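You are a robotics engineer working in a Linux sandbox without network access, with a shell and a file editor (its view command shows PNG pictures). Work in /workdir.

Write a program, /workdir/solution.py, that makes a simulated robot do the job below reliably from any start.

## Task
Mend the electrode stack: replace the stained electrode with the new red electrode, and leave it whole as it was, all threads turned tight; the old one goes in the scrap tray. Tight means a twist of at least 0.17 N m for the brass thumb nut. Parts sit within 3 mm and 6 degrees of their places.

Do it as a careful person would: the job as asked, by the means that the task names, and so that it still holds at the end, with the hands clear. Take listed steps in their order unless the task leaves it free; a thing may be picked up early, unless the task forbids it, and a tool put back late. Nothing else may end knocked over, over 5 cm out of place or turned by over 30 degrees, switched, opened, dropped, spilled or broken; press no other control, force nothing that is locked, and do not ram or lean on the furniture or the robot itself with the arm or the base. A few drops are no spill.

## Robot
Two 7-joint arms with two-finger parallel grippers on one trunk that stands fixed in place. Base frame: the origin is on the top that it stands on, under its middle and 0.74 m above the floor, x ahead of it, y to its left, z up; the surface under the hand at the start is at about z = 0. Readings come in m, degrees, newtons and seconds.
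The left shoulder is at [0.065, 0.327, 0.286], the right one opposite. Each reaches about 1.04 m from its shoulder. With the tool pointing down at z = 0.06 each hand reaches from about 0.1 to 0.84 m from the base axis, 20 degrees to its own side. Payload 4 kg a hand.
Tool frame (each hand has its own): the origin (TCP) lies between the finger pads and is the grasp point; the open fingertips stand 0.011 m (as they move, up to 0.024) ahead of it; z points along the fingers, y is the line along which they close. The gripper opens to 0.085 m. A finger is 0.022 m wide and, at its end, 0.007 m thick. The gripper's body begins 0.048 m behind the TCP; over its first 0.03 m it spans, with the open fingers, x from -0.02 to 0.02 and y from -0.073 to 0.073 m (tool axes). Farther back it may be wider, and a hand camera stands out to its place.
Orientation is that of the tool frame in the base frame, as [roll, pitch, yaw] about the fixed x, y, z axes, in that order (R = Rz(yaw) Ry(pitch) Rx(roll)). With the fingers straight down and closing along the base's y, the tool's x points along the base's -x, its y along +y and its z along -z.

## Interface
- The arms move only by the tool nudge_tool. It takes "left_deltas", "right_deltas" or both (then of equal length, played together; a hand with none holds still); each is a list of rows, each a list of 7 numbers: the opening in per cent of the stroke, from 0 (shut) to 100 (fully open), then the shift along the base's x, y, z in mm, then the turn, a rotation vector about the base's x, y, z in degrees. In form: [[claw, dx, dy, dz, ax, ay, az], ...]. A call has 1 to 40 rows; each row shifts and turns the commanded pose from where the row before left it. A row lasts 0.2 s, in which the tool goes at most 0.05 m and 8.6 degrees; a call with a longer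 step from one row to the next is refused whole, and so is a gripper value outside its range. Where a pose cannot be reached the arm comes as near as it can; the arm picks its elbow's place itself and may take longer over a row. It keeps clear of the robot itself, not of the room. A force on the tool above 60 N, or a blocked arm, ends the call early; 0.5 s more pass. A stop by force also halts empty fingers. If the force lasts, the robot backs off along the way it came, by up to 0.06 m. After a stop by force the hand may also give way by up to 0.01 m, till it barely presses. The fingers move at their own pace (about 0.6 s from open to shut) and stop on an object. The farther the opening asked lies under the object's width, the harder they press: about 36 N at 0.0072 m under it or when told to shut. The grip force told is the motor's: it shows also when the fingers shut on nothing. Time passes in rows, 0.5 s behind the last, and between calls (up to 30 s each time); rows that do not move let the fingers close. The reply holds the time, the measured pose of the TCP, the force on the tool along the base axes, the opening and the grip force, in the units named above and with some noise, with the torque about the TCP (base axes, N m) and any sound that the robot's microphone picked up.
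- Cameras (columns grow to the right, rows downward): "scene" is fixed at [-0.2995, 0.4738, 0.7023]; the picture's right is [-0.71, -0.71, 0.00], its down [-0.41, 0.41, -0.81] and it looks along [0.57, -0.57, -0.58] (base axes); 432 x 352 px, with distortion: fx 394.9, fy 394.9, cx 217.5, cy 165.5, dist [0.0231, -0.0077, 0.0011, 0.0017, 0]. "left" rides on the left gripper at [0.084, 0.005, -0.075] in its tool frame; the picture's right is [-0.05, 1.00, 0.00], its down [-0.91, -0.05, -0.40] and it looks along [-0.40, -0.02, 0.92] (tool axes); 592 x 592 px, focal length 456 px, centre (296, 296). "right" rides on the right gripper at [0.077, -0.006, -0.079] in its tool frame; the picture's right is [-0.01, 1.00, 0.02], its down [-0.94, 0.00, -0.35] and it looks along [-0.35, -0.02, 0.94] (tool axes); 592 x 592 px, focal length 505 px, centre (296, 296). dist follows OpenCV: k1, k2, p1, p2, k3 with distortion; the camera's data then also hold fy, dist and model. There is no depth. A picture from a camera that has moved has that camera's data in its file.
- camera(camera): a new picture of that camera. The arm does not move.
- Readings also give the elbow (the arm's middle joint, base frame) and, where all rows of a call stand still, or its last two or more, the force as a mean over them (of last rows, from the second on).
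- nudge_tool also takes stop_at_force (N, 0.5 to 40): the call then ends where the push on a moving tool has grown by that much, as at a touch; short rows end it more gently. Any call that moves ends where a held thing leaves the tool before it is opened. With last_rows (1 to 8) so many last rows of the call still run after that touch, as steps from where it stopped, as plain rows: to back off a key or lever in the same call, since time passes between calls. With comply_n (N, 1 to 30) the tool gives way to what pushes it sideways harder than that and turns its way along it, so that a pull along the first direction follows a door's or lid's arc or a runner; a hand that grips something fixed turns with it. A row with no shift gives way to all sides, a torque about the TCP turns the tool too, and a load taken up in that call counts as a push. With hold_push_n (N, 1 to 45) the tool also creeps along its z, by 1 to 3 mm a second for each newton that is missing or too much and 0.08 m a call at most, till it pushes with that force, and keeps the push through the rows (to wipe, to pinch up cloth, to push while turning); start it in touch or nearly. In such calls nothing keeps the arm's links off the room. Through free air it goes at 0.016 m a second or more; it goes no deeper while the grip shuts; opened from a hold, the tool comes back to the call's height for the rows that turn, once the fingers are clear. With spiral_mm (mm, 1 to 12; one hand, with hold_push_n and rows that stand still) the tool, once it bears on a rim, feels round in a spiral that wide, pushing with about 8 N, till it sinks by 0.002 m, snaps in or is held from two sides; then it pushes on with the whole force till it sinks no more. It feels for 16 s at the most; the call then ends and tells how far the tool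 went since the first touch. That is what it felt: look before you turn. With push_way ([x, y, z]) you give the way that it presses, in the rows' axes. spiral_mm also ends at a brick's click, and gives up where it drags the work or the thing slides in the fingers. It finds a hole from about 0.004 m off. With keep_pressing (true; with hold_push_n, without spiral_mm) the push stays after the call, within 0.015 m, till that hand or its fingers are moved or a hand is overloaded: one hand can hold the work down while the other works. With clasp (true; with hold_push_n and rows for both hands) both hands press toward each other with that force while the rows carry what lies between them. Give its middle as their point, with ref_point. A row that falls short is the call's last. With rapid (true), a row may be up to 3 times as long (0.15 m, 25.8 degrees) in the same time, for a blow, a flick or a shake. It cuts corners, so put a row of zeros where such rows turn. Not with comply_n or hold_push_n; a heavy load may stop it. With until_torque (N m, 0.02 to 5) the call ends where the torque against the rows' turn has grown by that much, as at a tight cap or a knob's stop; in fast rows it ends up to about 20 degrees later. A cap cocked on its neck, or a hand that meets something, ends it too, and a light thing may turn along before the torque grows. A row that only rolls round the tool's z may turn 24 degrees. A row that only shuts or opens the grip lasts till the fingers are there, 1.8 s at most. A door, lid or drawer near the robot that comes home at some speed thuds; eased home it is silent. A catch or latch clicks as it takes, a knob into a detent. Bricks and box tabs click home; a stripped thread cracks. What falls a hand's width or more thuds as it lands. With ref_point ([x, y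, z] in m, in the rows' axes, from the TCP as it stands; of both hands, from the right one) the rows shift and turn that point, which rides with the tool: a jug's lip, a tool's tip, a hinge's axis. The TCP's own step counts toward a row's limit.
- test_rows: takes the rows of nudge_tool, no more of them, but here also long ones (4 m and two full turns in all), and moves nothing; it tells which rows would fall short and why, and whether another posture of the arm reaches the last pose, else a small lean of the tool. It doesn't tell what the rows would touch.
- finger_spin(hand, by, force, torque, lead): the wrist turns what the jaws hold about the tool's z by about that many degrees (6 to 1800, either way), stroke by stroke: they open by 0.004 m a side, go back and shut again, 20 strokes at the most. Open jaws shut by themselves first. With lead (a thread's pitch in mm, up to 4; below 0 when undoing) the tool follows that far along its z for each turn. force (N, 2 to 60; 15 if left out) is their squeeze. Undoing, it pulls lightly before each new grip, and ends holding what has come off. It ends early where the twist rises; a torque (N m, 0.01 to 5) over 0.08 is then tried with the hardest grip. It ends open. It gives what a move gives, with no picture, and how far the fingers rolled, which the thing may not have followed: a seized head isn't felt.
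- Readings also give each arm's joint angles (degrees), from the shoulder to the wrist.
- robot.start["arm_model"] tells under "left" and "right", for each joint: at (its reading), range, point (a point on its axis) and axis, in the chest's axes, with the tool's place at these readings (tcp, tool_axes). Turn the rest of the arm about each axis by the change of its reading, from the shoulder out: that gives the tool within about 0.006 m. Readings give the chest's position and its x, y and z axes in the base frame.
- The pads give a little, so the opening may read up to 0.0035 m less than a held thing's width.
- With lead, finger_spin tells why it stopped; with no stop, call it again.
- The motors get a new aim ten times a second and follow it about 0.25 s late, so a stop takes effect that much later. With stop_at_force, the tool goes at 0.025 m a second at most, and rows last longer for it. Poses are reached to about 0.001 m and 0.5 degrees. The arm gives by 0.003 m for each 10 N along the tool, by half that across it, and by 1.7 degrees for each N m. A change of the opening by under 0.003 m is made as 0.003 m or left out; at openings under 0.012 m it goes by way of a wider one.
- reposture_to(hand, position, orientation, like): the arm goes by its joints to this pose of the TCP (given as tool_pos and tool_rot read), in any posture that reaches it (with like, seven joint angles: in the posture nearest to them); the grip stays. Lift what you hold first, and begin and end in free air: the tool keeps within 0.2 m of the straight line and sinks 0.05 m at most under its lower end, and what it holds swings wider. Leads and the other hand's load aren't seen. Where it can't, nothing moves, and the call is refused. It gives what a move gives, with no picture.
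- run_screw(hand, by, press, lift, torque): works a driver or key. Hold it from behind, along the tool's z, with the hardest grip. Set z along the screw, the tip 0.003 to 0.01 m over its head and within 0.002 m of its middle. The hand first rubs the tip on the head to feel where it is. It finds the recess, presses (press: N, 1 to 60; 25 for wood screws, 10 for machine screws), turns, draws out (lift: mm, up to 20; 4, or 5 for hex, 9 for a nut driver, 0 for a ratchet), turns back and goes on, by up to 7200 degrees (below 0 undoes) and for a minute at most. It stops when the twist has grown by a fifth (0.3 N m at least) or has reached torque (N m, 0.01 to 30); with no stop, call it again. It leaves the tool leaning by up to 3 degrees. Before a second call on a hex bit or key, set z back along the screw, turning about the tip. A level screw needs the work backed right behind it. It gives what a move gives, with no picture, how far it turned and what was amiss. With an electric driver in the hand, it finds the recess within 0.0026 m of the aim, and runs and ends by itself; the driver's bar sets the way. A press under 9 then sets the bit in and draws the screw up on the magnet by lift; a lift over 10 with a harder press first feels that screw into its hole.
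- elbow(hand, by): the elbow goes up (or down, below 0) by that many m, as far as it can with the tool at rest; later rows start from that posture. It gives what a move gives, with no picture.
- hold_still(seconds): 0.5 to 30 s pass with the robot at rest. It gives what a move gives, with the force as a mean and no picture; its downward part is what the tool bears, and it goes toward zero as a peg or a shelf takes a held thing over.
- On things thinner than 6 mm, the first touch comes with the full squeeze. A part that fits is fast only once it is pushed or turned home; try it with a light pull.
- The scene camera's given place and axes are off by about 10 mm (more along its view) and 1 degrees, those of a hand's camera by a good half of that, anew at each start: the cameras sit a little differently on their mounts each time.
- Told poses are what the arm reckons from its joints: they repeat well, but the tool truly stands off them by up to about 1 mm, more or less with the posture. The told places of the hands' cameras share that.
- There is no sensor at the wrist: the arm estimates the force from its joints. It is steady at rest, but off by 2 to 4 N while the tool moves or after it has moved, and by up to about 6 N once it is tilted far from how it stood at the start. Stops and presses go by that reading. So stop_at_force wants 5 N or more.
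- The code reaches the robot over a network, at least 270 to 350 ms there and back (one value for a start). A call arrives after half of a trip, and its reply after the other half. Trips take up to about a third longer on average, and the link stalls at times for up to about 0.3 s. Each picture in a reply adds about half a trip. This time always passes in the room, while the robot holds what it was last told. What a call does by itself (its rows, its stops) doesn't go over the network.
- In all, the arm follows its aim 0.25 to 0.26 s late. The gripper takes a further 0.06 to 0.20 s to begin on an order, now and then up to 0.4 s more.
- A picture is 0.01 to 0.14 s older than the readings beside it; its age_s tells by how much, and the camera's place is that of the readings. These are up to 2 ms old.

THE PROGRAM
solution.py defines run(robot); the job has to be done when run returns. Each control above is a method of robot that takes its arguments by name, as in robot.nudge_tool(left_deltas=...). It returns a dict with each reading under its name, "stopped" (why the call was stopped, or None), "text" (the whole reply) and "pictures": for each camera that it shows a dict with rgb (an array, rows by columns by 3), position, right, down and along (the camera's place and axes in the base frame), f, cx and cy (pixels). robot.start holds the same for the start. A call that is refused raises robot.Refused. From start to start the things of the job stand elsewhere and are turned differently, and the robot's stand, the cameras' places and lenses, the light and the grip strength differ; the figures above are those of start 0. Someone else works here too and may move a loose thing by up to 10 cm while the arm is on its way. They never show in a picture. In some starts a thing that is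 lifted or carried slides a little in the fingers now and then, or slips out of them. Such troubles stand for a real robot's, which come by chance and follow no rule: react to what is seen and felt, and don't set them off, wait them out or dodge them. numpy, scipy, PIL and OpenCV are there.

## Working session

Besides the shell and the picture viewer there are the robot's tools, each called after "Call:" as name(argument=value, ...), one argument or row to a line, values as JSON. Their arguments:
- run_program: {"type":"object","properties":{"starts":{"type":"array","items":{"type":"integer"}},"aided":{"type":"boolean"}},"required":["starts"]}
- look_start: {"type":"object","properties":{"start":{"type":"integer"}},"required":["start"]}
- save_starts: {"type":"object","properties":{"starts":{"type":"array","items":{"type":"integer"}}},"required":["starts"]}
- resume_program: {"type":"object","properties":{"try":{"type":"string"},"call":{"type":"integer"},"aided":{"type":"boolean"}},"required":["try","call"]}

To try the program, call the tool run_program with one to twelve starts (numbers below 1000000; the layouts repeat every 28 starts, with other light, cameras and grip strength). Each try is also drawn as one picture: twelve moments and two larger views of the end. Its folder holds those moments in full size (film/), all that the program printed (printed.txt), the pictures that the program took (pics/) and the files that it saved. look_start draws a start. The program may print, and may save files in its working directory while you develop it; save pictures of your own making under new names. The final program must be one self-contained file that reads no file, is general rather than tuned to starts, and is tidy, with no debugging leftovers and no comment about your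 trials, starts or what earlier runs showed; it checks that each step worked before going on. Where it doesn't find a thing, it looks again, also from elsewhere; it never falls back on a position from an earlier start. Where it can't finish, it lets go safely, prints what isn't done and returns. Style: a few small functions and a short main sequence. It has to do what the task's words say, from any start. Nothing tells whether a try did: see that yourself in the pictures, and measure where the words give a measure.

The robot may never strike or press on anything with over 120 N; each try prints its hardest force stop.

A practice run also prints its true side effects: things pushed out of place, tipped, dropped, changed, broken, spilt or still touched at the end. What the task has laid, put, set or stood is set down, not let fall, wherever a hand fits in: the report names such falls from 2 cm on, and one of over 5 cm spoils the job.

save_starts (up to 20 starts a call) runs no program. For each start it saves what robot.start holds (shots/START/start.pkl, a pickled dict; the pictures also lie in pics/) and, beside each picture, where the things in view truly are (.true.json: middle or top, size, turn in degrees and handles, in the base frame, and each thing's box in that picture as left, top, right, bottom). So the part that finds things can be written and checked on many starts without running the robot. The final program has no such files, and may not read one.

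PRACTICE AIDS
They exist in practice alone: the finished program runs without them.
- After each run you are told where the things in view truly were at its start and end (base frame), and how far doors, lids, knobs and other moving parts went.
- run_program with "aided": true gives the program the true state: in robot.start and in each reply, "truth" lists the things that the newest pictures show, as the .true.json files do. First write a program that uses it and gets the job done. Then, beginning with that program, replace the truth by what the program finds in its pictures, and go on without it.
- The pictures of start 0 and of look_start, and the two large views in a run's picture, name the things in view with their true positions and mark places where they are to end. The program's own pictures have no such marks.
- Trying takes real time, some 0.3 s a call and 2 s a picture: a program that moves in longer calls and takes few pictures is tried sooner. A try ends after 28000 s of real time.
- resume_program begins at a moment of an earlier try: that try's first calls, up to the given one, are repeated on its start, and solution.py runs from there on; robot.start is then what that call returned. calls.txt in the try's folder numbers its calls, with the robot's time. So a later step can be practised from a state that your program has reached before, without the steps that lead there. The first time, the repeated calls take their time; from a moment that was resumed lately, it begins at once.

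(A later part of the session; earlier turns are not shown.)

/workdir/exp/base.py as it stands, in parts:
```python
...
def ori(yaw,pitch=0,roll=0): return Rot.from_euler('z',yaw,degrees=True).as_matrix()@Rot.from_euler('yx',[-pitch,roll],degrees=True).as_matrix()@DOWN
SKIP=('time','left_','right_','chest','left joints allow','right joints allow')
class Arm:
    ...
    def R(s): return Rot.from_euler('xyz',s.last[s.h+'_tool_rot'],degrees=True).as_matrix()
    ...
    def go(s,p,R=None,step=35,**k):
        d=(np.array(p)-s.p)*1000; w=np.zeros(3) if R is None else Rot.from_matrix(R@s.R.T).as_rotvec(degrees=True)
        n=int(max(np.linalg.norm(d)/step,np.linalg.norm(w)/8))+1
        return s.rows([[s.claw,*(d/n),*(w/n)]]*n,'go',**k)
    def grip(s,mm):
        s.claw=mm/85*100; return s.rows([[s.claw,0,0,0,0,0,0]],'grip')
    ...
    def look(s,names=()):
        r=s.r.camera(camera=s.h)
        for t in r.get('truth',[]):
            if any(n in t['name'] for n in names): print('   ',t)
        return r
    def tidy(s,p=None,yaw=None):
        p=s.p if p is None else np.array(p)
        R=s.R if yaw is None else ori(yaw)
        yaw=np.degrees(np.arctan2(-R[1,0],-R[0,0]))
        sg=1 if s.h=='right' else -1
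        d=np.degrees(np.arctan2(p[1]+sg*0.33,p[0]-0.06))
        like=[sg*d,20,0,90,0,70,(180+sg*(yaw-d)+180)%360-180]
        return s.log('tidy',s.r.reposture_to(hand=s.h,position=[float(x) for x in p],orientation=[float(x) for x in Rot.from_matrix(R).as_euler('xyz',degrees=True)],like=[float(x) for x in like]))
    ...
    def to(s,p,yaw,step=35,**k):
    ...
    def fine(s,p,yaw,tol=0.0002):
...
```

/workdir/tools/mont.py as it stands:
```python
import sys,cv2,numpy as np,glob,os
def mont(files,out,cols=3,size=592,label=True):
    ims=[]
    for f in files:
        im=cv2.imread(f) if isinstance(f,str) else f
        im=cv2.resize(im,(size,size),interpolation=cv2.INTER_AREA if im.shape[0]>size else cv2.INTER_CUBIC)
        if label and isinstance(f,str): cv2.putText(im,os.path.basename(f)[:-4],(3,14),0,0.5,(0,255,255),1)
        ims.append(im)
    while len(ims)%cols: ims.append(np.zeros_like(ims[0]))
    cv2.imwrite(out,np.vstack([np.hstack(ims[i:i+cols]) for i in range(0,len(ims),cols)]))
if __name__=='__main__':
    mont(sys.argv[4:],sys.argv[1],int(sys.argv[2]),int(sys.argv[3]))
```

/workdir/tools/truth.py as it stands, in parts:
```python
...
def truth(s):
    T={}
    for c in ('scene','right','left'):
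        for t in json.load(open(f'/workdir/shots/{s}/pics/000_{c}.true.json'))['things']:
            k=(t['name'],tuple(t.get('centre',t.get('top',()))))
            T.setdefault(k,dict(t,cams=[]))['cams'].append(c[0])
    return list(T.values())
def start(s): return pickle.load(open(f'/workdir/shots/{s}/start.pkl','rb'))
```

```bash
cd /workdir; grep TQ runs/011_start0/printed.txt | awk '{printf "%s:%s/%s%s  ", $2,$4,$9,($11=="[]"?"":$0)} NR%9==0{print ""}' | tr -d '[(,'
```

```text
10:0.18/-8.0  20:-0.02/-18.0  30:-0.15/-28.0  40:-0.07/-38.0  50:-0.06/-48.0  60:-0.01/-58.0  70:0.02/-68.0  80:0.04/-78.0  90:0.02/-88.0  
100:-0.04/-98.0  110:-0.05/-108.0  120:0.11/-118.0  130:0.05/-128.0  140:0.13/-138.0  150:0.13/-148.0  160:0.0/-158.0  170:-0.03/-168.0  180:0.09/-178.0  
190:0.05/172.0  200:-0.07/162.0  210:-0.12/153.0  220:-0.07/142.0  230:-0.04/133.0  240:0.07/123.0  250:0.16/113.0  260:0.06/102.0  270:0.17/93.0  
280:0.18/82.0  290:0.14/73.0  300:-0.05/63.0  310:-0.07/52.0  320:0.07/42.0  330:0.07/32.0  340:0.1/23.0  350:0.1/13.0  360:0.08/2.0  
370:0.07/-8.0  380:0.06/-18.0  390:0.02/-28.0  400:0.11/-38.0  410:0.05/-48.0  420:0.07/-58.0  430:0.08/-67.0  440:0.05/-77.0  450:0.23/-87.0  
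460:-0.06/-93.0  470:-0.05/-95.0  480:0.08/-102.0  490:0.36/-109.0  500:0.21/-109.0  510:-0.01/-109.0  520:0.2/-110.0  530:0.29/-110.0  540:0.34/-110.0  
550:0.18/-110.0  560:0.26/-111.0  570:0.16/-111.0  580:0.21/-111.0  590:0.1/-112.0  600:0.18/-112.0  610:0.34/-112.0  620:0.3/-112.0  630:0.18/-113.0  
640:0.22/-113.0  650:-0.01/-113.0  660:-0.08/-113.0  670:0.29/-113.0  680:0.29/-114.0  690:0.04/-114.0  700:0.16/-114.0  710:0.33/-115.0  720:0.12/-115.0  
730:0.11/-115.0  740:0.26/-115.0  750:0.16/-115.0  760:0.09/-115.0  770:0.25/-116.0  780:0.15/-116.0  790:0.22/-116.0  800:0.42/-117.0  810:0.22/-117.0  
820:0.14/-117.0  830:0.41/-117.0  840:0.21/-117.0  850:-0.03/-118.0  860:0.11/-118.0  870:0.09/-118.0  880:-0.17/-118.0  890:0.3/-119.0  900:0.24/-119.0  
```

```bash
cd /workdir; 
cat exp/base.py - > solution.py <<'E'
def run(robot):
    A=Arm(robot,'right'); A.claw=42
    p=[0.3160,0.0208,0.150]
    def nut(r): return [(t['yaw'],t['centre'][2]) for t in r['truth'] if 'nut' in t['name'] and t['centre'][1]<0.05]
    A.go(A.p+[0,0,0.02]); A.to([*p[:2],0.175],-30); A.tidy()
    for tq in [0.06,0.1,0.15,0.2,0.25,0.3,0.3,0.35,0.4,0.5,0.6,0.8]:
        A.claw=42
        A.to(p,-40); A.fine(p,-40,0.0005)
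        r=A.last=robot.finger_spin(hand='right',by=540,lead=1.0,torque=tq)
        print('TQ',tq,r['time'],nut(r),[l for l in r['text'].split('\n') if not l.startswith(SKIP)])
    A.claw=45
    A.go(A.p+[0,0,0.06])
    print(r.keys(), r['stopped'])
E
```

```text
(no output)
```

Call:
resume_program(
  try="runs/010_start0",
  call=391,
  aided=true,
)

```text
start 0: the program ran to its end; ended at 1872 s after 83 calls; force stops 0; side effects: none; picture: runs/012_start0/film.png
truly, at the start (base frame, m): white electrode middle [0.321, 0.058, 0.022], turned -98.0 degrees; green electrode middle [0.321, 0.058, 0.039], turned -98.0 degrees; red electrode middle [0.211, 0.174, 0.008], turned -178.0 degrees; yellow electrode middle [0.321, 0.058, 0.07], turned -98.0 degrees; purple electrode middle [0.321, 0.058, 0.086], turned -98.0 degrees; blue electrode middle [0.321, 0.058, 0.102], turned -98.0 degrees; clamp bar middle [0.321, 0.058, 0.115], turned -98.0 degrees; brass thumb nut middle [0.326, 0.095, 0.129], turned -98.0 degrees; brass thumb nut middle [0.316, 0.021, 0.129], turned -98.0 degrees; stained electrode middle [0.321, 0.058, 0.055], turned -98.0 degrees; leaflet middle [0.53, 0.024, 0.132], turned -78.0 degrees; spares case middle [0.432, -0.417, 0.026], turned 85.0 degrees
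truly, at the end (base frame, m): white electrode middle [0.321, 0.058, 0.022], turned -98.0 degrees; green electrode middle [0.321, 0.059, 0.039], turned -98.0 degrees; red electrode middle [0.321, 0.058, 0.055], turned -98.0 degrees; yellow electrode middle [0.321, 0.059, 0.07], turned -99.0 degrees; purple electrode middle [0.32, 0.058, 0.086], turned -98.0 degrees; blue electrode middle [0.321, 0.058, 0.102], turned -98.0 degrees; clamp bar middle [0.321, 0.058, 0.115], turned -98.0 degrees; brass thumb nut middle [0.326, 0.095, 0.128], turned 164.0 degrees; brass thumb nut middle [0.316, 0.021, 0.128], turned -131.0 degrees; stained electrode middle [0.23, -0.079, 0.008], turned -90.0 degrees; scrap tray inside top [0.113, -0.112, 0.004], turned -117.0 degrees; leaflet middle [0.53, 0.024, 0.132], turned -78.0 degrees; scrap tray middle [0.113, -0.112, 0.012], turned -117.0 degrees
 t 1588.0 [0.3165 0.0202 0.1507] [179.8, 0.1, 140.2] F [0.2, 0.2, 1.4] T [0.04, -0.05, -0.01] w 0.0368 0.0 q [ 38  29 -22 102  14  51  74] []
FINE 0.8/0.2 1.0/0.3 0.9/0.4 0.7/0.2 0.2/0.3 0.1/0.3 0.3/0.2
TQ 0.3 1626.1 [(-116.0, 0.128)] ['fingers rolled: 301.0', 'strokes: 4', 'stopped: the twist at the wrist rose to the torque asked for']
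to t 1630.1 [0.3155 0.0207 0.1497] [179.9, 0.1, 140.0] F [-0.9, 0.9, 1.2] T [-0.14, -0.16, 0.13] w 0.0358 0.0 q [ 40  29 -20 102  12  51  75] []
FINE 0.5/0.1 0.5/0.2 0.9/0.3 0.8/0.2 0.6/0.2 0.8/0.3 0.6/0.3 0.7/0.2 0.6/0.2 0.7/0.3
TQ 0.35 1654.4 [(-117.0, 0.128)] ['fingers rolled: 29.0', 'strokes: 2', 'stopped: the twist at the wrist rose to the torque asked for']
to t 1656.2 [0.3166 0.0216 0.1502] [179.9, 0.1, 139.8] F [-1.0, 1.0, 1.6] T [-0.18, -0.2, 0.14] w 0.0358 0.0 q [ 39  29 -21 102  13  52  74] []
FINE 1.0/0.2 0.4/0.2
TQ 0.4 1670.8 [(-118.0, 0.128)] ['fingers rolled: 30.0', 'strokes: 2', 'stopped: the twist at the wrist rose to the torque asked for']
to t 1672.6 [0.3154 0.021  0.15  ] [179.8, 0.2, 140.1] F [-1.0, 0.0, 1.4] T [0.11, -0.22, 0.04] w 0.0358 0.0 q [ 38  29 -22 102  14  51  73] []
FINE 0.6/0.3 1.1/0.4 0.5/0.3 1.1/0.3 0.6/0.4 0.4/0.3 0.2/0.2
TQ 0.5 1730.3 [(-123.0, 0.128)] ['fingers rolled: 540.0', 'strokes: 6']
to t 1735.7 [0.3164 0.0201 0.15  ] [179.8, 0.1, 140.0] F [0.1, 1.0, 1.3] T [-0.02, -0.03, -0.03] w 0.0365 0.1 q [ 36  30 -26 102  16  52  71] []
FINE 0.8/0.2 0.6/0.2 0.3/0.3 0.1/0.5 0.1/0.2
TQ 0.6 1801.1 [(-128.0, 0.128)] ['fingers rolled: 540.0', 'strokes: 7']
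to t 1806.5 [0.3166 0.0211 0.1483] [180.0, 0.1, 140.1] F [-0.5, 1.0, 0.9] T [-0.05, 0.0, 0.07] w 0.0365 0.0 q [ 35  30 -27 102  17  52  70] []
FINE 0.7/0.1 0.4/0.2
TQ 0.8 1870.1 [(-131.0, 0.128)] ['fingers rolled: 465.0', 'strokes: 7', 'stopped: it turns too hard, or the strokes slip, at about 0.47 N m']
go t 1871.5 [0.3153 0.0207 0.211 ] [-179.9, 0.7, 17.1] F [-0.5, 1.1, 0.9] T [-0.02, -0.08, -0.04] w 0.0384 0.1 q [ 58  23   6  97  -3  61 -33] []
dict_keys(['stopped', 'text', 'time', 'left_tool_pos', 'left_tool_rot', 'left_force', 'left_mean force', 'left_torque', 'left_gripper_width', 'left_grip_force', 'left_joint angles', 'left_elbow', 'right_tool_pos', 'right_tool_rot', 'right_force', 'right_mean force', 'right_torque', 'right_gripper_width', 'right_grip_force', 'right_joint angles', 'right_elbow', 'chest position', 'chest axes', 'fingers rolled', 'strokes', 'truth', 'pictures']) it turns too hard, or the strokes slip, at about 0.47 N m
```

```bash
cd /workdir; grep TQ $(ls -d runs/* | tail -1)/printed.txt
```

```text
TQ 0.06 1471.6 [(-83.0, 0.129)] ['fingers rolled: 442.0', 'strokes: 4', 'stopped: the twist at the wrist rose to the torque asked for']
TQ 0.1 1498.4 [(-88.0, 0.129)] ['fingers rolled: 2.0', 'strokes: 2', 'stopped: the twist at the wrist rose to the torque asked for']
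TQ 0.15 1520.0 [(-93.0, 0.129)] ['fingers rolled: 2.0', 'strokes: 2', 'stopped: the twist at the wrist rose to the torque asked for']
TQ 0.2 1533.2 [(-94.0, 0.129)] ['fingers rolled: 2.0', 'strokes: 2', 'stopped: the twist at the wrist rose to the torque asked for']
TQ 0.25 1546.6 [(-108.0, 0.129)] ['fingers rolled: 17.0', 'strokes: 2', 'stopped: the twist at the wrist rose to the torque asked for']
TQ 0.3 1582.5 [(-113.0, 0.129)] ['fingers rolled: 359.0', 'strokes: 4', 'stopped: the twist at the wrist rose to the torque asked for']
TQ 0.3 1626.1 [(-116.0, 0.128)] ['fingers rolled: 301.0', 'strokes: 4', 'stopped: the twist at the wrist rose to the torque asked for']
TQ 0.35 1654.4 [(-117.0, 0.128)] ['fingers rolled: 29.0', 'strokes: 2', 'stopped: the twist at the wrist rose to the torque asked for']
TQ 0.4 1670.8 [(-118.0, 0.128)] ['fingers rolled: 30.0', 'strokes: 2', 'stopped: the twist at the wrist rose to the torque asked for']
TQ 0.5 1730.3 [(-123.0, 0.128)] ['fingers rolled: 540.0', 'strokes: 6']
TQ 0.6 1801.1 [(-128.0, 0.128)] ['fingers rolled: 540.0', 'strokes: 7']
TQ 0.8 1870.1 [(-131.0, 0.128)] ['fingers rolled: 465.0', 'strokes: 7', 'stopped: it turns too hard, or the strokes slip, at about 0.47 N m']
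```

```bash
cd /workdir; 
cat exp/base.py - > solution.py <<'E'
def run(robot):
    import builtins
    global print
    T={t['name']:t for t in robot.start['truth']}
    c=np.array(T['clamp bar']['centre']); yaw=T['clamp bar']['yaw']
    print=lambda *a: open('log.txt','a').write(' '.join(map(str,a))+'\n')
    L=Arm(robot,'left'); A=Arm(robot,'right'); data=[]
    def snap(tag,arm=A):
        r=arm.look(); data.append(dict(tag=tag,pic=r['pictures'][arm.h],p=A.p,R=A.R,truth=r['truth']))
    L.go([L.p[0],L.p[1],0.48]); A.go([A.p[0],A.p[1],0.45])
    L.tidy([0.12,0.62,0.5],180)
    A.tidy([0.34,-0.3,0.40],-150); snap('s')
    for p,y in [([0.26,-0.08],-90),([0.40,-0.05],-170),([0.40,0.15],-170),([0.30,0.22],-100),([0.18,0.15],-30),([0.18,0.0],0)]:
        A.to([*p,0.40],y); snap('s')
    for dz,dy in [(0.16,90),(0.075,90),(0.085,0),(0.16,0),(0.16,-90),(0.075,-90),(0.085,-160),(0.16,-160)]:
        A.to(c+[0,0,dz],yaw+dy); snap('c')
    if abs(c[0]-0.321)<0.0006:
        A.to([0.3,-0.05,0.33],-90); A.grip(45)
        L.last=robot.reposture_to(hand='left',position=[0.3,0.2,0.36],orientation=[float(x) for x in Rot.from_matrix(ori(90,-85)).as_euler('xyz',degrees=True)])
        snap('h',L); A.to([0.3,-0.05,0.33],-180); snap('h',L); A.grip(0); A.to([0.3,-0.05,0.33],-90); snap('h',L)
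    pickle.dump(data,open('data.pkl','wb'))
E
```

```text
(no output)
```

Call:
run_program(
  starts=[0,1,14,15,19,20],
  aided=true,
)

```text
start 0: the program ran to its end; ended at 84 s after 42 calls; force stops 0; side effects: none; picture: runs/013_start0/film.png
truly, at the start (base frame, m): white electrode middle [0.321, 0.058, 0.022], turned -98.0 degrees; green electrode middle [0.321, 0.058, 0.039], turned -98.0 degrees; red electrode middle [0.211, 0.174, 0.008], turned -178.0 degrees; yellow electrode middle [0.321, 0.058, 0.07], turned -98.0 degrees; purple electrode middle [0.321, 0.058, 0.086], turned -98.0 degrees; blue electrode middle [0.321, 0.058, 0.102], turned -98.0 degrees; clamp bar middle [0.321, 0.058, 0.115], turned -98.0 degrees; brass thumb nut middle [0.326, 0.095, 0.129], turned -98.0 degrees; brass thumb nut middle [0.316, 0.021, 0.129], turned -98.0 degrees; stained electrode middle [0.321, 0.058, 0.055], turned -98.0 degrees; leaflet middle [0.53, 0.024, 0.132], turned -78.0 degrees; spares case middle [0.432, -0.417, 0.026], turned 85.0 degrees
truly, at the end (base frame, m): white electrode middle [0.321, 0.058, 0.022], turned -98.0 degrees; green electrode middle [0.321, 0.058, 0.039], turned -98.0 degrees; red electrode middle [0.211, 0.174, 0.008], turned -178.0 degrees; yellow electrode middle [0.321, 0.058, 0.07], turned -98.0 degrees; purple electrode middle [0.321, 0.058, 0.086], turned -98.0 degrees; blue electrode middle [0.321, 0.058, 0.102], turned -98.0 degrees; clamp bar middle [0.321, 0.058, 0.115], turned -98.0 degrees; brass thumb nut middle [0.326, 0.095, 0.129], turned -98.0 degrees; brass thumb nut middle [0.316, 0.021, 0.129], turned -98.0 degrees; stained electrode middle [0.321, 0.058, 0.055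], turned -98.0 degrees; scrap tray inside top [0.117, -0.111, 0.004], turned -118.0 degrees; leaflet middle [0.53, 0.024, 0.132], turned -78.0 degrees; scrap tray middle [0.117, -0.111, 0.012], turned -118.0 degrees

start 1: the program ran to its end; ended at 60 s after 33 calls; force stops 0; side effects: none; picture: runs/013_start1/film.png
truly, at the start (base frame, m): white electrode middle [0.265, -0.195, 0.016], turned -92.0 degrees; green electrode middle [0.265, -0.195, 0.032], turned -92.0 degrees; red electrode middle [0.248, 0.021, 0.002], turned 15.0 degrees; yellow electrode middle [0.265, -0.195, 0.061], turned -92.0 degrees; purple electrode middle [0.265, -0.195, 0.076], turned -92.0 degrees; blue electrode middle [0.265, -0.195, 0.091], turned -92.0 degrees; clamp bar middle [0.265, -0.195, 0.104], turned -92.0 degrees; brass thumb nut middle [0.264, -0.23, 0.118], turned -43.0 degrees; stained electrode middle [0.265, -0.195, 0.047], turned -92.0 degrees; scrap tray inside top [0.255, -0.401, -0.002], turned -120.0 degrees; leaflet middle [0.507, -0.223, 0.127], turned -102.0 degrees; spares case middle [0.485, -0.685, 0.02], turned -99.0 degrees; scrap tray middle [0.255, -0.401, 0.006], turned -120.0 degrees
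truly, at the end (base frame, m): white electrode middle [0.265, -0.195, 0.016], turned -92.0 degrees; green electrode middle [0.265, -0.195, 0.032], turned -92.0 degrees; red electrode middle [0.248, 0.021, 0.002], turned 15.0 degrees; yellow electrode middle [0.265, -0.195, 0.061], turned -92.0 degrees; purple electrode middle [0.265, -0.195, 0.076], turned -92.0 degrees; blue electrode middle [0.265, -0.195, 0.091], turned -92.0 degrees; clamp bar middle [0.265, -0.195, 0.104], turned -92.0 degrees; brass thumb nut middle [0.267, -0.159, 0.117], turned -92.0 degrees; brass thumb nut middle [0.264, -0.23, 0.118], turned -43.0 degrees; stained electrode middle [0.265, -0.195, 0.047], turned -92.0 degrees; scrap tray inside top [0.255, -0.401, -0.002], turned -120.0 degrees; leaflet middle [0.507, -0.223, 0.127], turned -102.0 degrees; scrap tray middle [0.255, -0.401, 0.006], turned -120.0 degrees

start 14: the program ran to its end; ended at 56 s after 33 calls; force stops 0; side effects: none; picture: runs/013_start14/film.png
truly, at the start (base frame, m): white electrode middle [0.171, 0.033, 0.019], turned -56.0 degrees; green electrode middle [0.171, 0.033, 0.036], turned -56.0 degrees; red electrode middle [0.108, -0.012, 0.004], turned 123.0 degrees; yellow electrode middle [0.171, 0.033, 0.067], turned -56.0 degrees; purple electrode middle [0.171, 0.033, 0.082], turned -56.0 degrees; blue electrode middle [0.171, 0.033, 0.098], turned -56.0 degrees; clamp bar middle [0.171, 0.033, 0.111], turned -56.0 degrees; brass thumb nut middle [0.15, 0.064, 0.125], turned -130.0 degrees; brass thumb nut middle [0.191, 0.003, 0.125], turned -41.0 degrees; stained electrode middle [0.171, 0.033, 0.051], turned -56.0 degrees; scrap tray inside top [0.181, -0.157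, 0.001], turned -60.0 degrees; leaflet middle [0.353, 0.148, 0.129], turned -43.0 degrees; scrap tray middle [0.181, -0.157, 0.009], turned -60.0 degrees; spares case middle [0.567, -0.219, 0.024], turned -44.0 degrees
truly, at the end (base frame, m): white electrode middle [0.171, 0.033, 0.019], turned -56.0 degrees; green electrode middle [0.171, 0.033, 0.036], turned -56.0 degrees; red electrode middle [0.108, -0.012, 0.004], turned 123.0 degrees; yellow electrode middle [0.171, 0.033, 0.067], turned -56.0 degrees; purple electrode middle [0.171, 0.033, 0.082], turned -56.0 degrees; blue electrode middle [0.171, 0.033, 0.098], turned -56.0 degrees; clamp bar middle [0.171, 0.033, 0.111], turned -56.0 degrees; brass thumb nut middle [0.15, 0.064, 0.125], turned -130.0 degrees; brass thumb nut middle [0.191, 0.003, 0.125], turned -41.0 degrees; stained electrode middle [0.171, 0.033, 0.051], turned -56.0 degrees; scrap tray inside top [0.181, -0.157, 0.001], turned -60.0 degrees; leaflet middle [0.353, 0.148, 0.129], turned -43.0 degrees; scrap tray middle [0.181, -0.157, 0.009], turned -60.0 degrees

start 15: the program ran to its end; ended at 55 s after 33 calls; force stops 0; side effects: none; picture: runs/013_start15/film.png
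truly, at the start (base frame, m): white electrode middle [0.234, -0.054, 0.018], turned -95.0 degrees; green electrode middle [0.234, -0.054, 0.036], turned -95.0 degrees; red electrode middle [0.053, 0.123, 0.002], turned 136.0 degrees; yellow electrode middle [0.234, -0.054, 0.07], turned -95.0 degrees; purple electrode middle [0.234, -0.054, 0.087], turned -95.0 degrees; blue electrode middle [0.234, -0.054, 0.103], turned -95.0 degrees; clamp bar middle [0.234, -0.054, 0.118], turned -95.0 degrees; brass thumb nut middle [0.237, -0.014, 0.132], turned -95.0 degrees; brass thumb nut middle [0.23, -0.094, 0.134], turned 169.0 degrees; stained electrode middle [0.234, -0.054, 0.053], turned -95.0 degrees; scrap tray inside top [0.059, -0.173, -0.002], turned -81.0 degrees; leaflet middle [0.439, -0.094, 0.127], turned -81.0 degrees
truly, at the end (base frame, m): white electrode middle [0.234, -0.054, 0.018], turned -95.0 degrees; green electrode middle [0.234, -0.054, 0.036], turned -95.0 degrees; red electrode middle [0.053, 0.123, 0.002], turned 136.0 degrees; yellow electrode middle [0.234, -0.054, 0.07], turned -95.0 degrees; purple electrode middle [0.234, -0.054, 0.087], turned -95.0 degrees; blue electrode middle [0.234, -0.054, 0.103], turned -95.0 degrees; clamp bar middle [0.234, -0.054, 0.118], turned -95.0 degrees; brass thumb nut middle [0.237, -0.014, 0.132], turned -95.0 degrees; brass thumb nut middle [0.23, -0.094, 0.134], turned 169.0 degrees; stained electrode middle [0.234, -0.054, 0.053], turned -95.0 degrees; scrap tray inside top [0.059, -0.173, -0.002], turned -81.0 degrees; leaflet middle [0.439, -0.094, 0.127], turned -81.0 degrees; scrap tray middle [0.059, -0.173, 0.007], turned -81.0 degrees

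start 19: the program ran to its end; ended at 58 s after 33 calls; force stops 0; side effects: none; picture: runs/013_start19/film.png
truly, at the start (base frame, m): white electrode middle [0.294, -0.076, 0.019], turned -98.0 degrees; green electrode middle [0.294, -0.076, 0.036], turned -98.0 degrees; red electrode middle [0.182, 0.145, 0.005], turned -109.0 degrees; yellow electrode middle [0.294, -0.076, 0.066], turned -98.0 degrees; purple electrode middle [0.294, -0.076, 0.082], turned -98.0 degrees; blue electrode middle [0.294, -0.076, 0.097], turned -98.0 degrees; clamp bar middle [0.294, -0.076, 0.111], turned -98.0 degrees; brass thumb nut middle [0.299, -0.04, 0.125], turned -93.0 degrees; brass thumb nut middle [0.288, -0.112, 0.124], turned -98.0 degrees; stained electrode middle [0.294, -0.076, 0.051], turned -98.0 degrees; scrap tray inside top [0.153, -0.16, 0.001], turned -84.0 degrees; leaflet middle [0.47, -0.042, 0.13], turned -100.0 degrees; spares case middle [0.366, -0.55, 0.021], turned -59.0 degrees
truly, at the end (base frame, m): white electrode middle [0.294, -0.076, 0.019], turned -98.0 degrees; green electrode middle [0.294, -0.076, 0.036], turned -98.0 degrees; red electrode middle [0.182, 0.145, 0.005], turned -109.0 degrees; yellow electrode middle [0.294, -0.076, 0.066], turned -98.0 degrees; purple electrode middle [0.294, -0.076, 0.082], turned -98.0 degrees; blue electrode middle [0.294, -0.076, 0.097], turned -98.0 degrees; clamp bar middle [0.294, -0.076, 0.111], turned -98.0 degrees; brass thumb nut middle [0.299, -0.04, 0.125], turned -93.0 degrees; brass thumb nut middle [0.288, -0.112, 0.124], turned -98.0 degrees; stained electrode middle [0.294, -0.076, 0.051], turned -98.0 degrees; scrap tray inside top [0.153, -0.16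, 0.001], turned -84.0 degrees; leaflet middle [0.47, -0.042, 0.13], turned -100.0 degrees; scrap tray middle [0.153, -0.16, 0.009], turned -84.0 degrees

start 20: the program ran to its end; ended at 57 s after 33 calls; force stops 0; side effects: none; picture: runs/013_start20/film.png
truly, at the start (base frame, m): white electrode middle [0.322, 0.066, 0.016], turned -85.0 degrees; green electrode middle [0.322, 0.066, 0.034], turned -85.0 degrees; red electrode middle [0.434, 0.068, 0.001], turned -93.0 degrees; yellow electrode middle [0.322, 0.066, 0.068], turned -85.0 degrees; purple electrode middle [0.322, 0.066, 0.085], turned -85.0 degrees; blue electrode middle [0.322, 0.066, 0.102], turned -85.0 degrees; clamp bar middle [0.322, 0.066, 0.116], turned -85.0 degrees; brass thumb nut middle [0.318, 0.106, 0.132], turned -56.0 degrees; brass thumb nut middle [0.325, 0.026, 0.132], turned 28.0 degrees; stained electrode middle [0.322, 0.066, 0.051], turned -85.0 degrees; scrap tray inside top [0.171, -0.115, -0.004], turned -50.0 degrees; leaflet middle [0.594, 0.025, 0.125], turned -80.0 degrees; scrap tray middle [0.171, -0.115, 0.005], turned -50.0 degrees
truly, at the end (base frame, m): white electrode middle [0.322, 0.066, 0.016], turned -85.0 degrees; green electrode middle [0.322, 0.066, 0.034], turned -85.0 degrees; red electrode middle [0.434, 0.068, 0.001], turned -93.0 degrees; yellow electrode middle [0.322, 0.066, 0.068], turned -85.0 degrees; purple electrode middle [0.322, 0.066, 0.085], turned -85.0 degrees; blue electrode middle [0.322, 0.066, 0.102], turned -85.0 degrees; clamp bar middle [0.322, 0.066, 0.116], turned -85.0 degrees; brass thumb nut middle [0.318, 0.106, 0.132], turned -56.0 degrees; brass thumb nut middle [0.325, 0.026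, 0.132], turned 28.0 degrees; stained electrode middle [0.322, 0.066, 0.051], turned -85.0 degrees; scrap tray inside top [0.171, -0.115, -0.004], turned -50.0 degrees; leaflet middle [0.594, 0.025, 0.125], turned -80.0 degrees; scrap tray middle [0.171, -0.115, 0.005], turned -50.0 degrees
```

```bash
cd /workdir
python3 tools/mont.py out/m.png 7 260 $(for s in 0 1 14 15 20; do ls runs/013_start$s/pics/*_right.png | grep -v 000_ | head -7; done);  python3 tools/mont.py out/m2.png 3 592 $(ls runs/013_start0/pics/*_left.png | grep -v 000_ )
```

```text
(no output)
```

View /workdir/out/m.png

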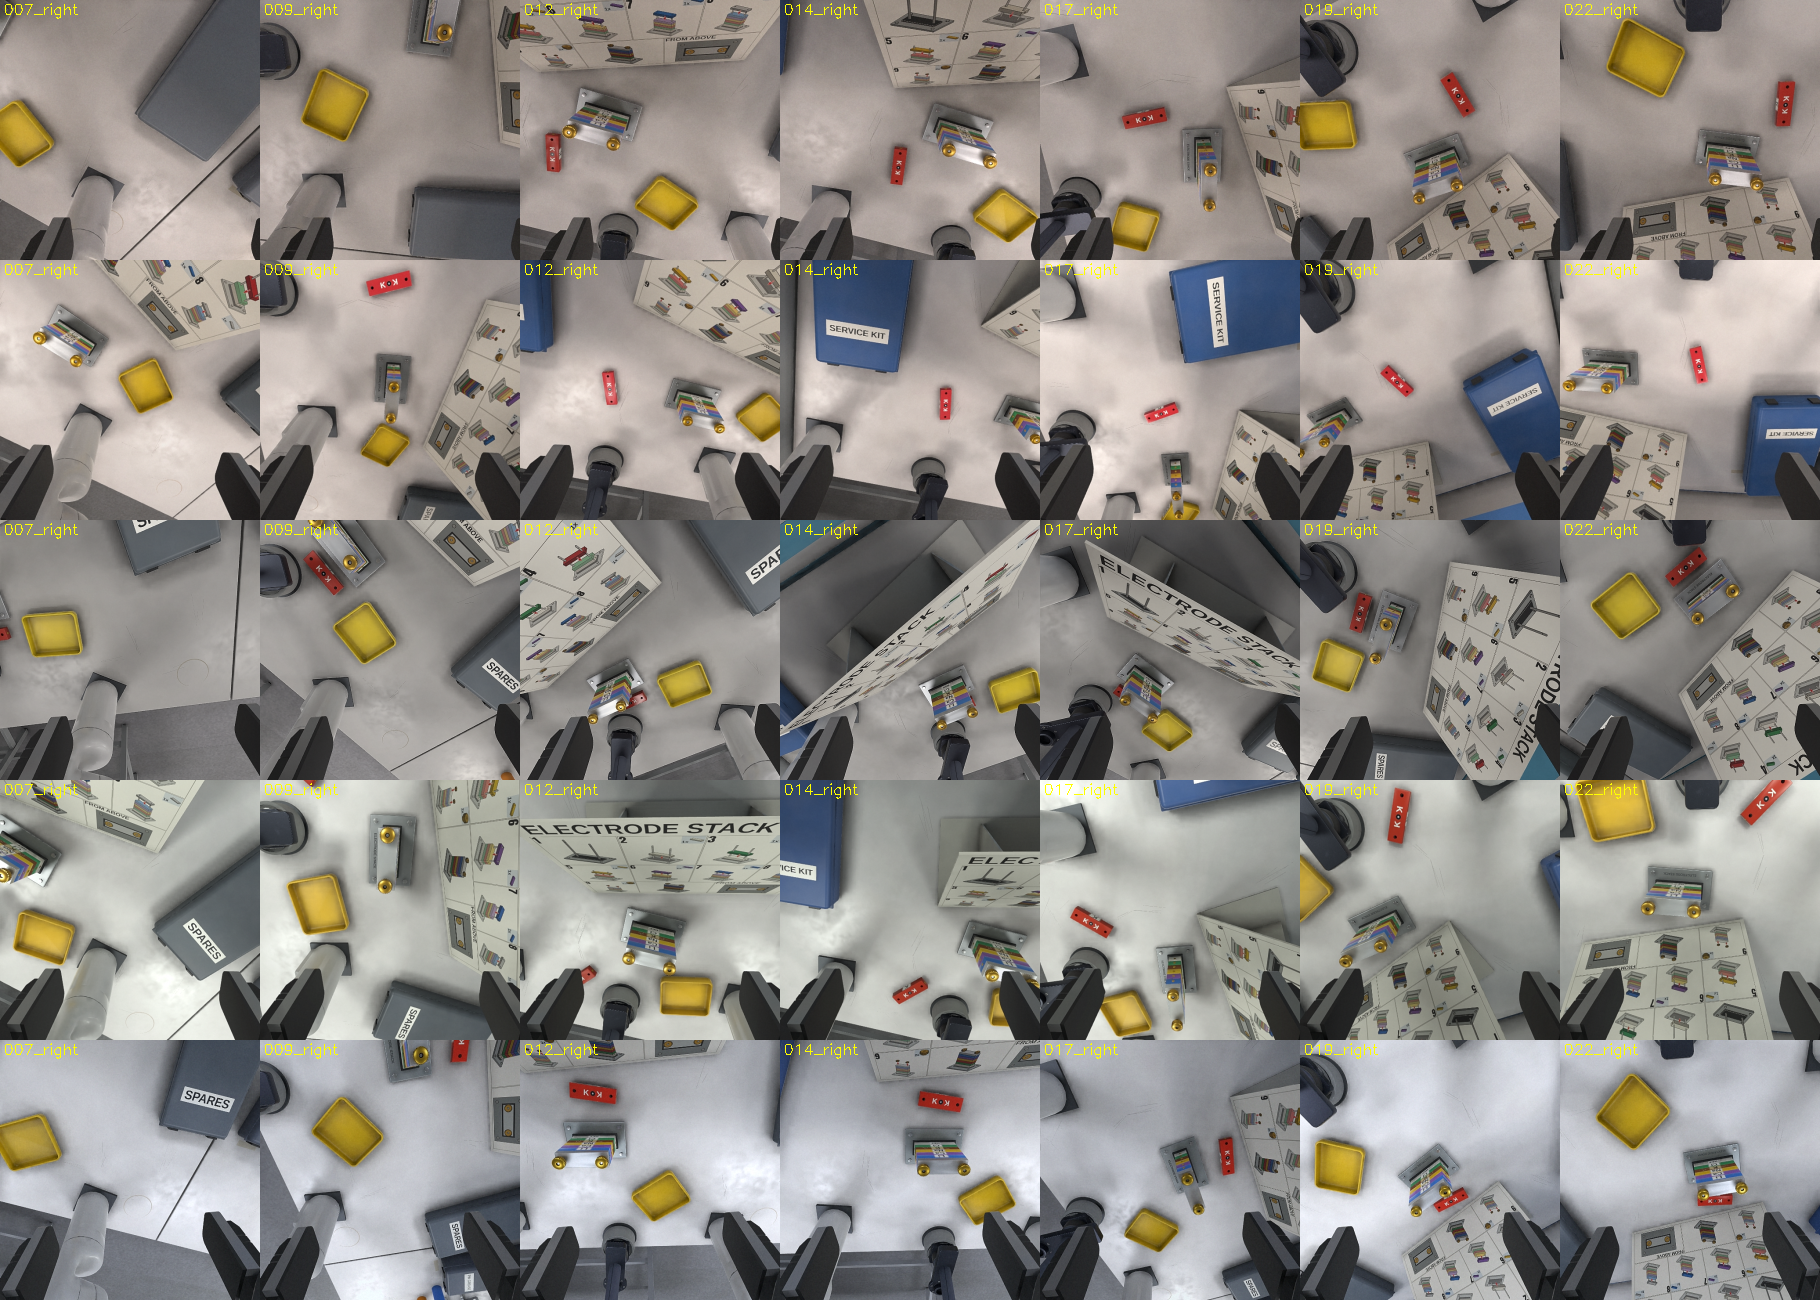

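View /workdir/out/m2.png

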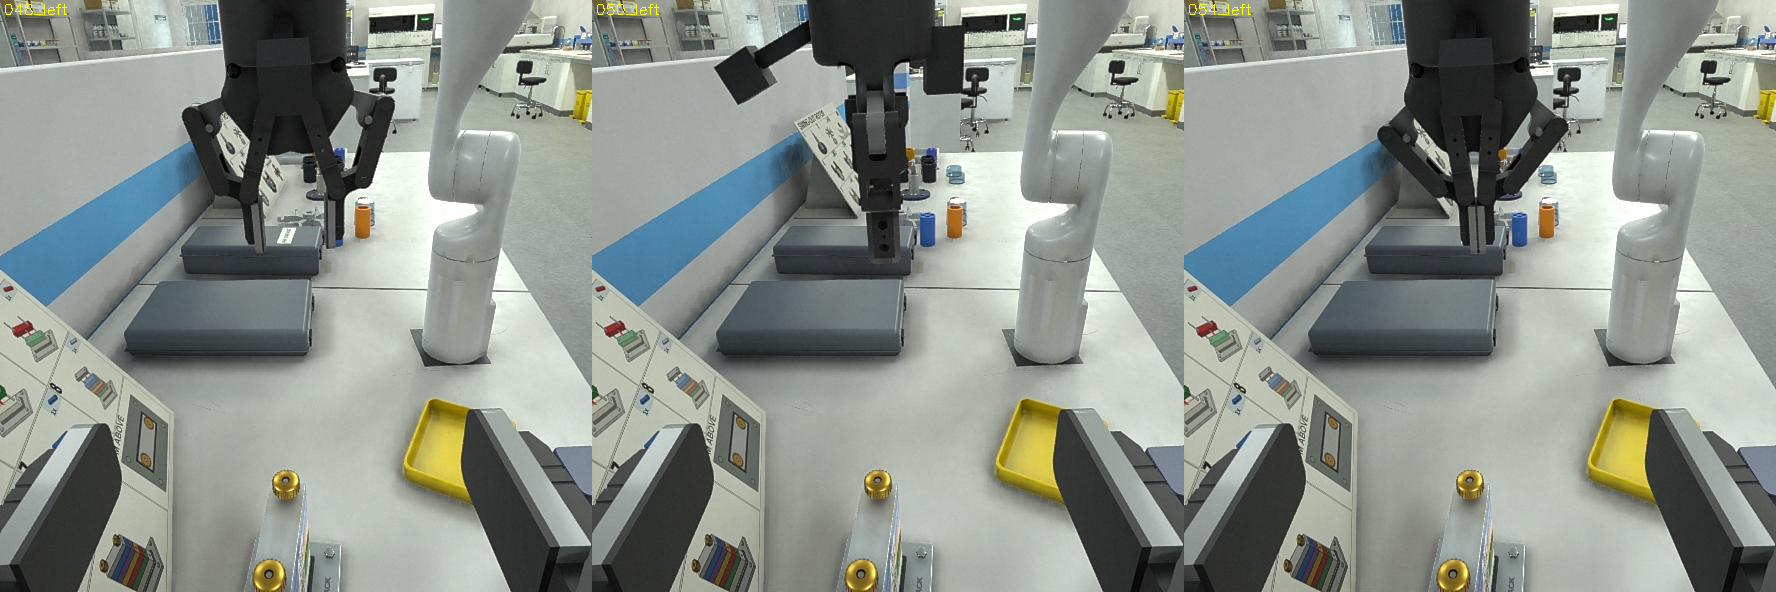

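```bash
cd /workdir; cat > tools/geo.py <<'E'
import pickle,numpy as np,cv2
np.set_printoptions(precision=4,suppress=True,linewidth=200)
def load(r): return pickle.load(open(f'/workdir/runs/{r}/data.pkl','rb'))
def ray(p,u,v): return p['along']+p['right']*(u-p['cx'])/p['f']+p['down']*(v-p['cy'])/p['f']
def proj(p,X):
    d=np.asarray(X)-p['position']; z=d@p['along']
    return np.stack([p['cx']+p['f']*(d@p['right'])/z,p['cy']+p['f']*(d@p['down'])/z],-1)
E
python3 - <<'E'
import sys; sys.path.insert(0,'tools')
from geo import *
D=load('013_start0'); H=[d for d in D if d['tag']=='h']
def tool(d,u,v,ax):
    p=d['pic']; r=d['R'].T@ray(p,u,v); o=d['R'].T@(p['position']-d['p']); return np.round((o-r*o[ax]/r[ax])*1000)
print('open45',[tool(H[0],*q,0)[1:] for q in [(265,251),(254,251),(247,240),(243,203),(216,190),(182,113),(327,249),(344,238),(344,200),(370,184),(395,102),(222,20),(345,20)]])
print('side',[tool(H[1],q[0]-592,q[1],1)[::2] for q in [(715,66),(738,104),(776,82),(752,45),(805,22),(812,60),(848,95),(850,160),(862,210),(868,260),(897,260),(903,205),(905,95),(925,93),(962,93),(963,28)]])
# zooms
ims=[]
for r in ['013_start0','013_start14','013_start20']:
    D=load(r)
    for d in [d for d in D if d['tag']=='c'][1:3]:
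        for t in d['truth']:
            if 'nut' in t['name']:
                u,v=proj(d['pic'],t['centre']); ims.append(cv2.resize(cv2.getRectSubPix(d['pic']['rgb'][:,:,::-1].copy(),(110,110),(u,v)),(330,330),interpolation=cv2.INTER_CUBIC))
top=np.vstack([np.hstack(ims[i:i+4]) for i in range(0,12,4)])
cv2.imwrite('out/m.png',top)
ims=[]
for r,k in [('013_start1',3),('013_start1',5),('013_start1',1),('013_start1',4)]:
    p=load(r)[k]['pic']; im=cv2.resize(np.clip(p['rgb'][:,:,::-1]**0.6*9.2,0,255).astype(np.uint8),None,fx=2,fy=2)
    for z,col in[(0.10,(0,0,255))]:
        cv2.polylines(im,[np.int32(2*proj(p,[[0.08,-0.025,z],[0.08,0.025,z],[-0.1,0.025,z],[-0.1,-0.025,z]]))],True,col,1)
    a=np.linspace(0,6.28,40); cv2.polylines(im,[np.int32(2*proj(p,np.c_[0.055*np.cos(a),0.055*np.sin(a),0*a]))],True,(0,255,0),1)
    u,v=np.clip(2*proj(p,[0,0,0.08]),200,984); ims.append(cv2.getRectSubPix(im,(400,400),(u,v)))
cv2.imwrite('out/m2.png',np.hstack(ims))
E
```

```text
open45 [array([23., 13.]), array([31., 13.]), array([35.,  4.]), array([ 35., -25.]), array([ 53., -35.]), array([ 68., -86.]), array([-24.,  14.]), array([-37.,   6.]), array([-36., -23.]), array([-55., -34.]), array([-69., -86.]), array([  36., -136.]), array([ -37., -132.])]
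side [array([  98., -114.]), array([ 88., -92.]), array([  62., -103.]), array([  73., -124.]), array([  40., -135.]), array([  38., -114.]), array([ 18., -94.]), array([ 20., -53.]), array([ 14., -18.]), array([13., 21.]), array([-9., 22.]), array([-15., -20.]), array([-18., -92.]), array([-31., -93.]), array([-55., -92.]), array([ -54., -127.])]
```

View /workdir/out/m.png

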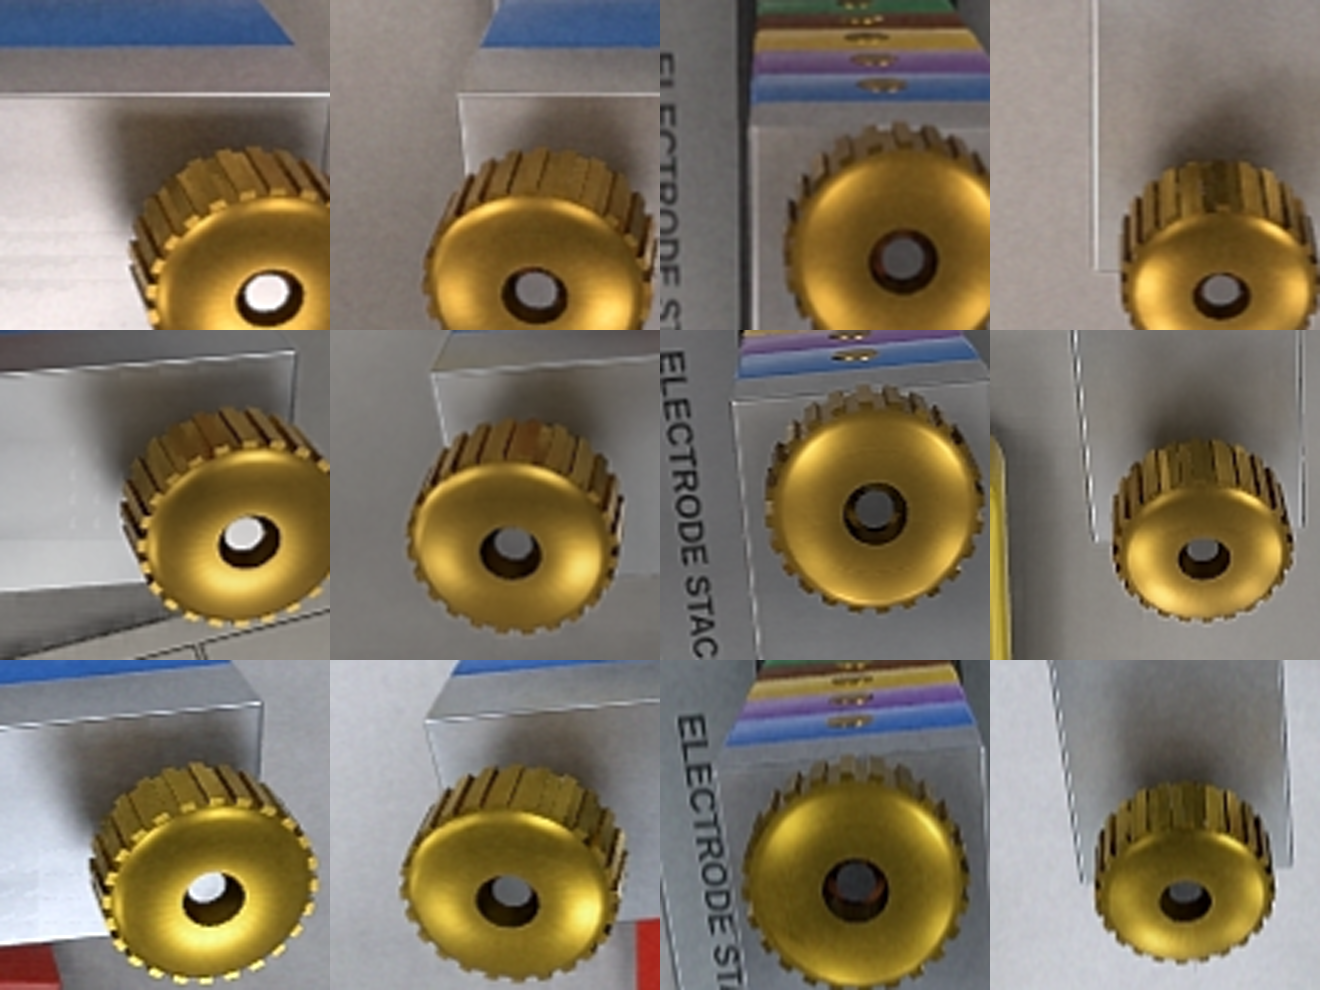

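View /workdir/out/m2.png

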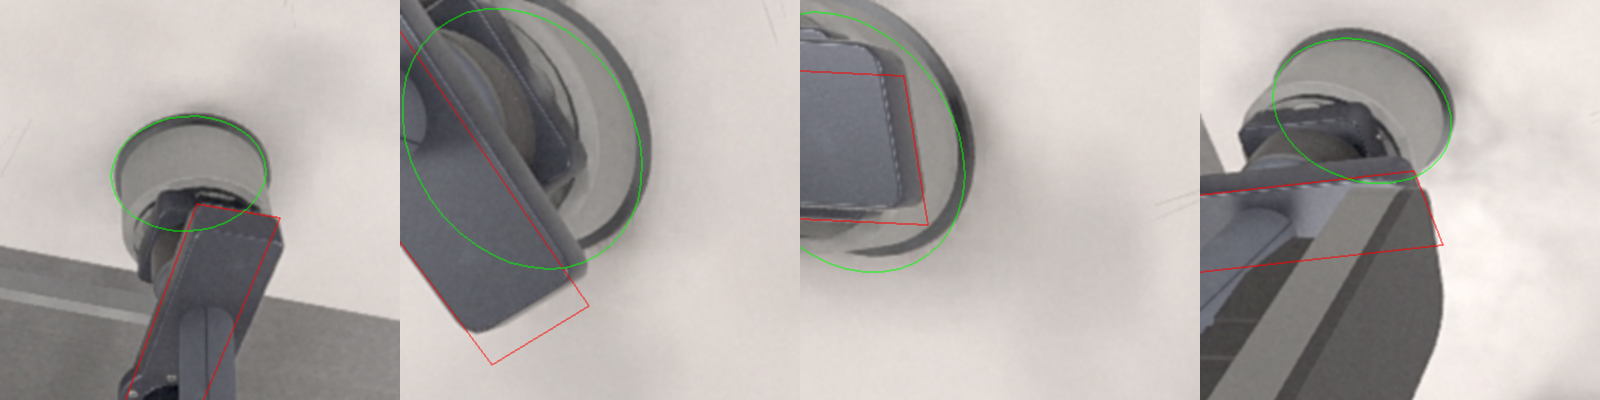

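```bash
cd /workdir
cat exp/base.py - > solution.py <<'E'
def run(robot):
    global print
    T={t['name']:t for t in robot.start['truth']}
    c=np.array(T['clamp bar']['centre']); yaw=T['clamp bar']['yaw']
    print=lambda *a: open('log.txt','a').write(' '.join(map(str,a))+'\n')
    L=Arm(robot,'left'); A=Arm(robot,'right'); data=[]
    def snap(tag,arm=A):
        r=arm.look(); data.append(dict(tag=tag,pic=r['pictures'][arm.h],p=A.p,R=A.R,truth=r['truth'])); T.update({t['name']:t for t in r['truth']})
        e=T.get('red electrode')
        if e: print('RED',tag,A.last['time'],e['centre'],e['yaw'],e['tilt'],np.round(A.R.T@(e['centre']-A.p)*1000),A.last['right_gripper_width'],T.get('scrap tray',{}).get('centre'))
    L.go([L.p[0],L.p[1],0.48]); A.go([A.p[0],A.p[1],0.45])
    L.tidy([0.12,0.62,0.5],180)
    A.tidy([0.34,-0.25,0.40],-120); snap('s')
    for p,y in [([0.26,-0.02],-90),([0.33,0.1],-170),([0.27,0.24],-100),([0.18,0.15],-30),([0.2,-0.08],0)]:
        A.to([*p,0.40],y); snap('s')
    for dz,dy in [(0.16,90),(0.075,90),(0.085,0),(0.16,0),(0.16,-90),(0.075,-90),(0.085,-160),(0.16,-160)]:
        A.to(c+[0,0,dz],yaw+dy); snap('c')
    try:
      for k in range(5):
        e=T['red electrode']; q=np.array(e['centre']); y=(e['yaw']+200)%180-200
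        if e['tilt']%180>5 and e['tilt']%180<175: break
        A.claw=55
        A.to(q+[0,0,0.2],y); snap('r1'); e=T['red electrode']; q=np.array(e['centre']); y=(e['yaw']+200)%180-200
        A.to(q+[0,0,0.2],y); A.to(q+[0,0,0.07],y); snap('r2')
        if np.linalg.norm(T['red electrode']['centre']-q)>0.003: A.to(q+[0,0,0.2],y); continue
        A.to(q+[0,0,0.019],y,step=10); snap('r3'); A.grip(0); snap('g')
        A.to(q+[0,0,0.2],y); snap('up')
        if A.last['right_gripper_width']>0.02: A.to(c+[0,0,0.085],yaw); snap('over')
        if A.last['right_gripper_width']>0.02: A.to(q+[0,0,0.2],y); snap('back')
        if A.last['right_gripper_width']>0.02: A.to(q+[0,0,0.04],y); A.to(q+[0,0,0.01],y,step=2,stop_at_force=6); A.grip(47)
        A.claw=55; A.go([*A.p[:2],0.25]); snap('after')
    except Exception as ex: print('EXC',repr(ex))
    pickle.dump(data,open('data.pkl','wb'))
E
```

```text
(no output)
```

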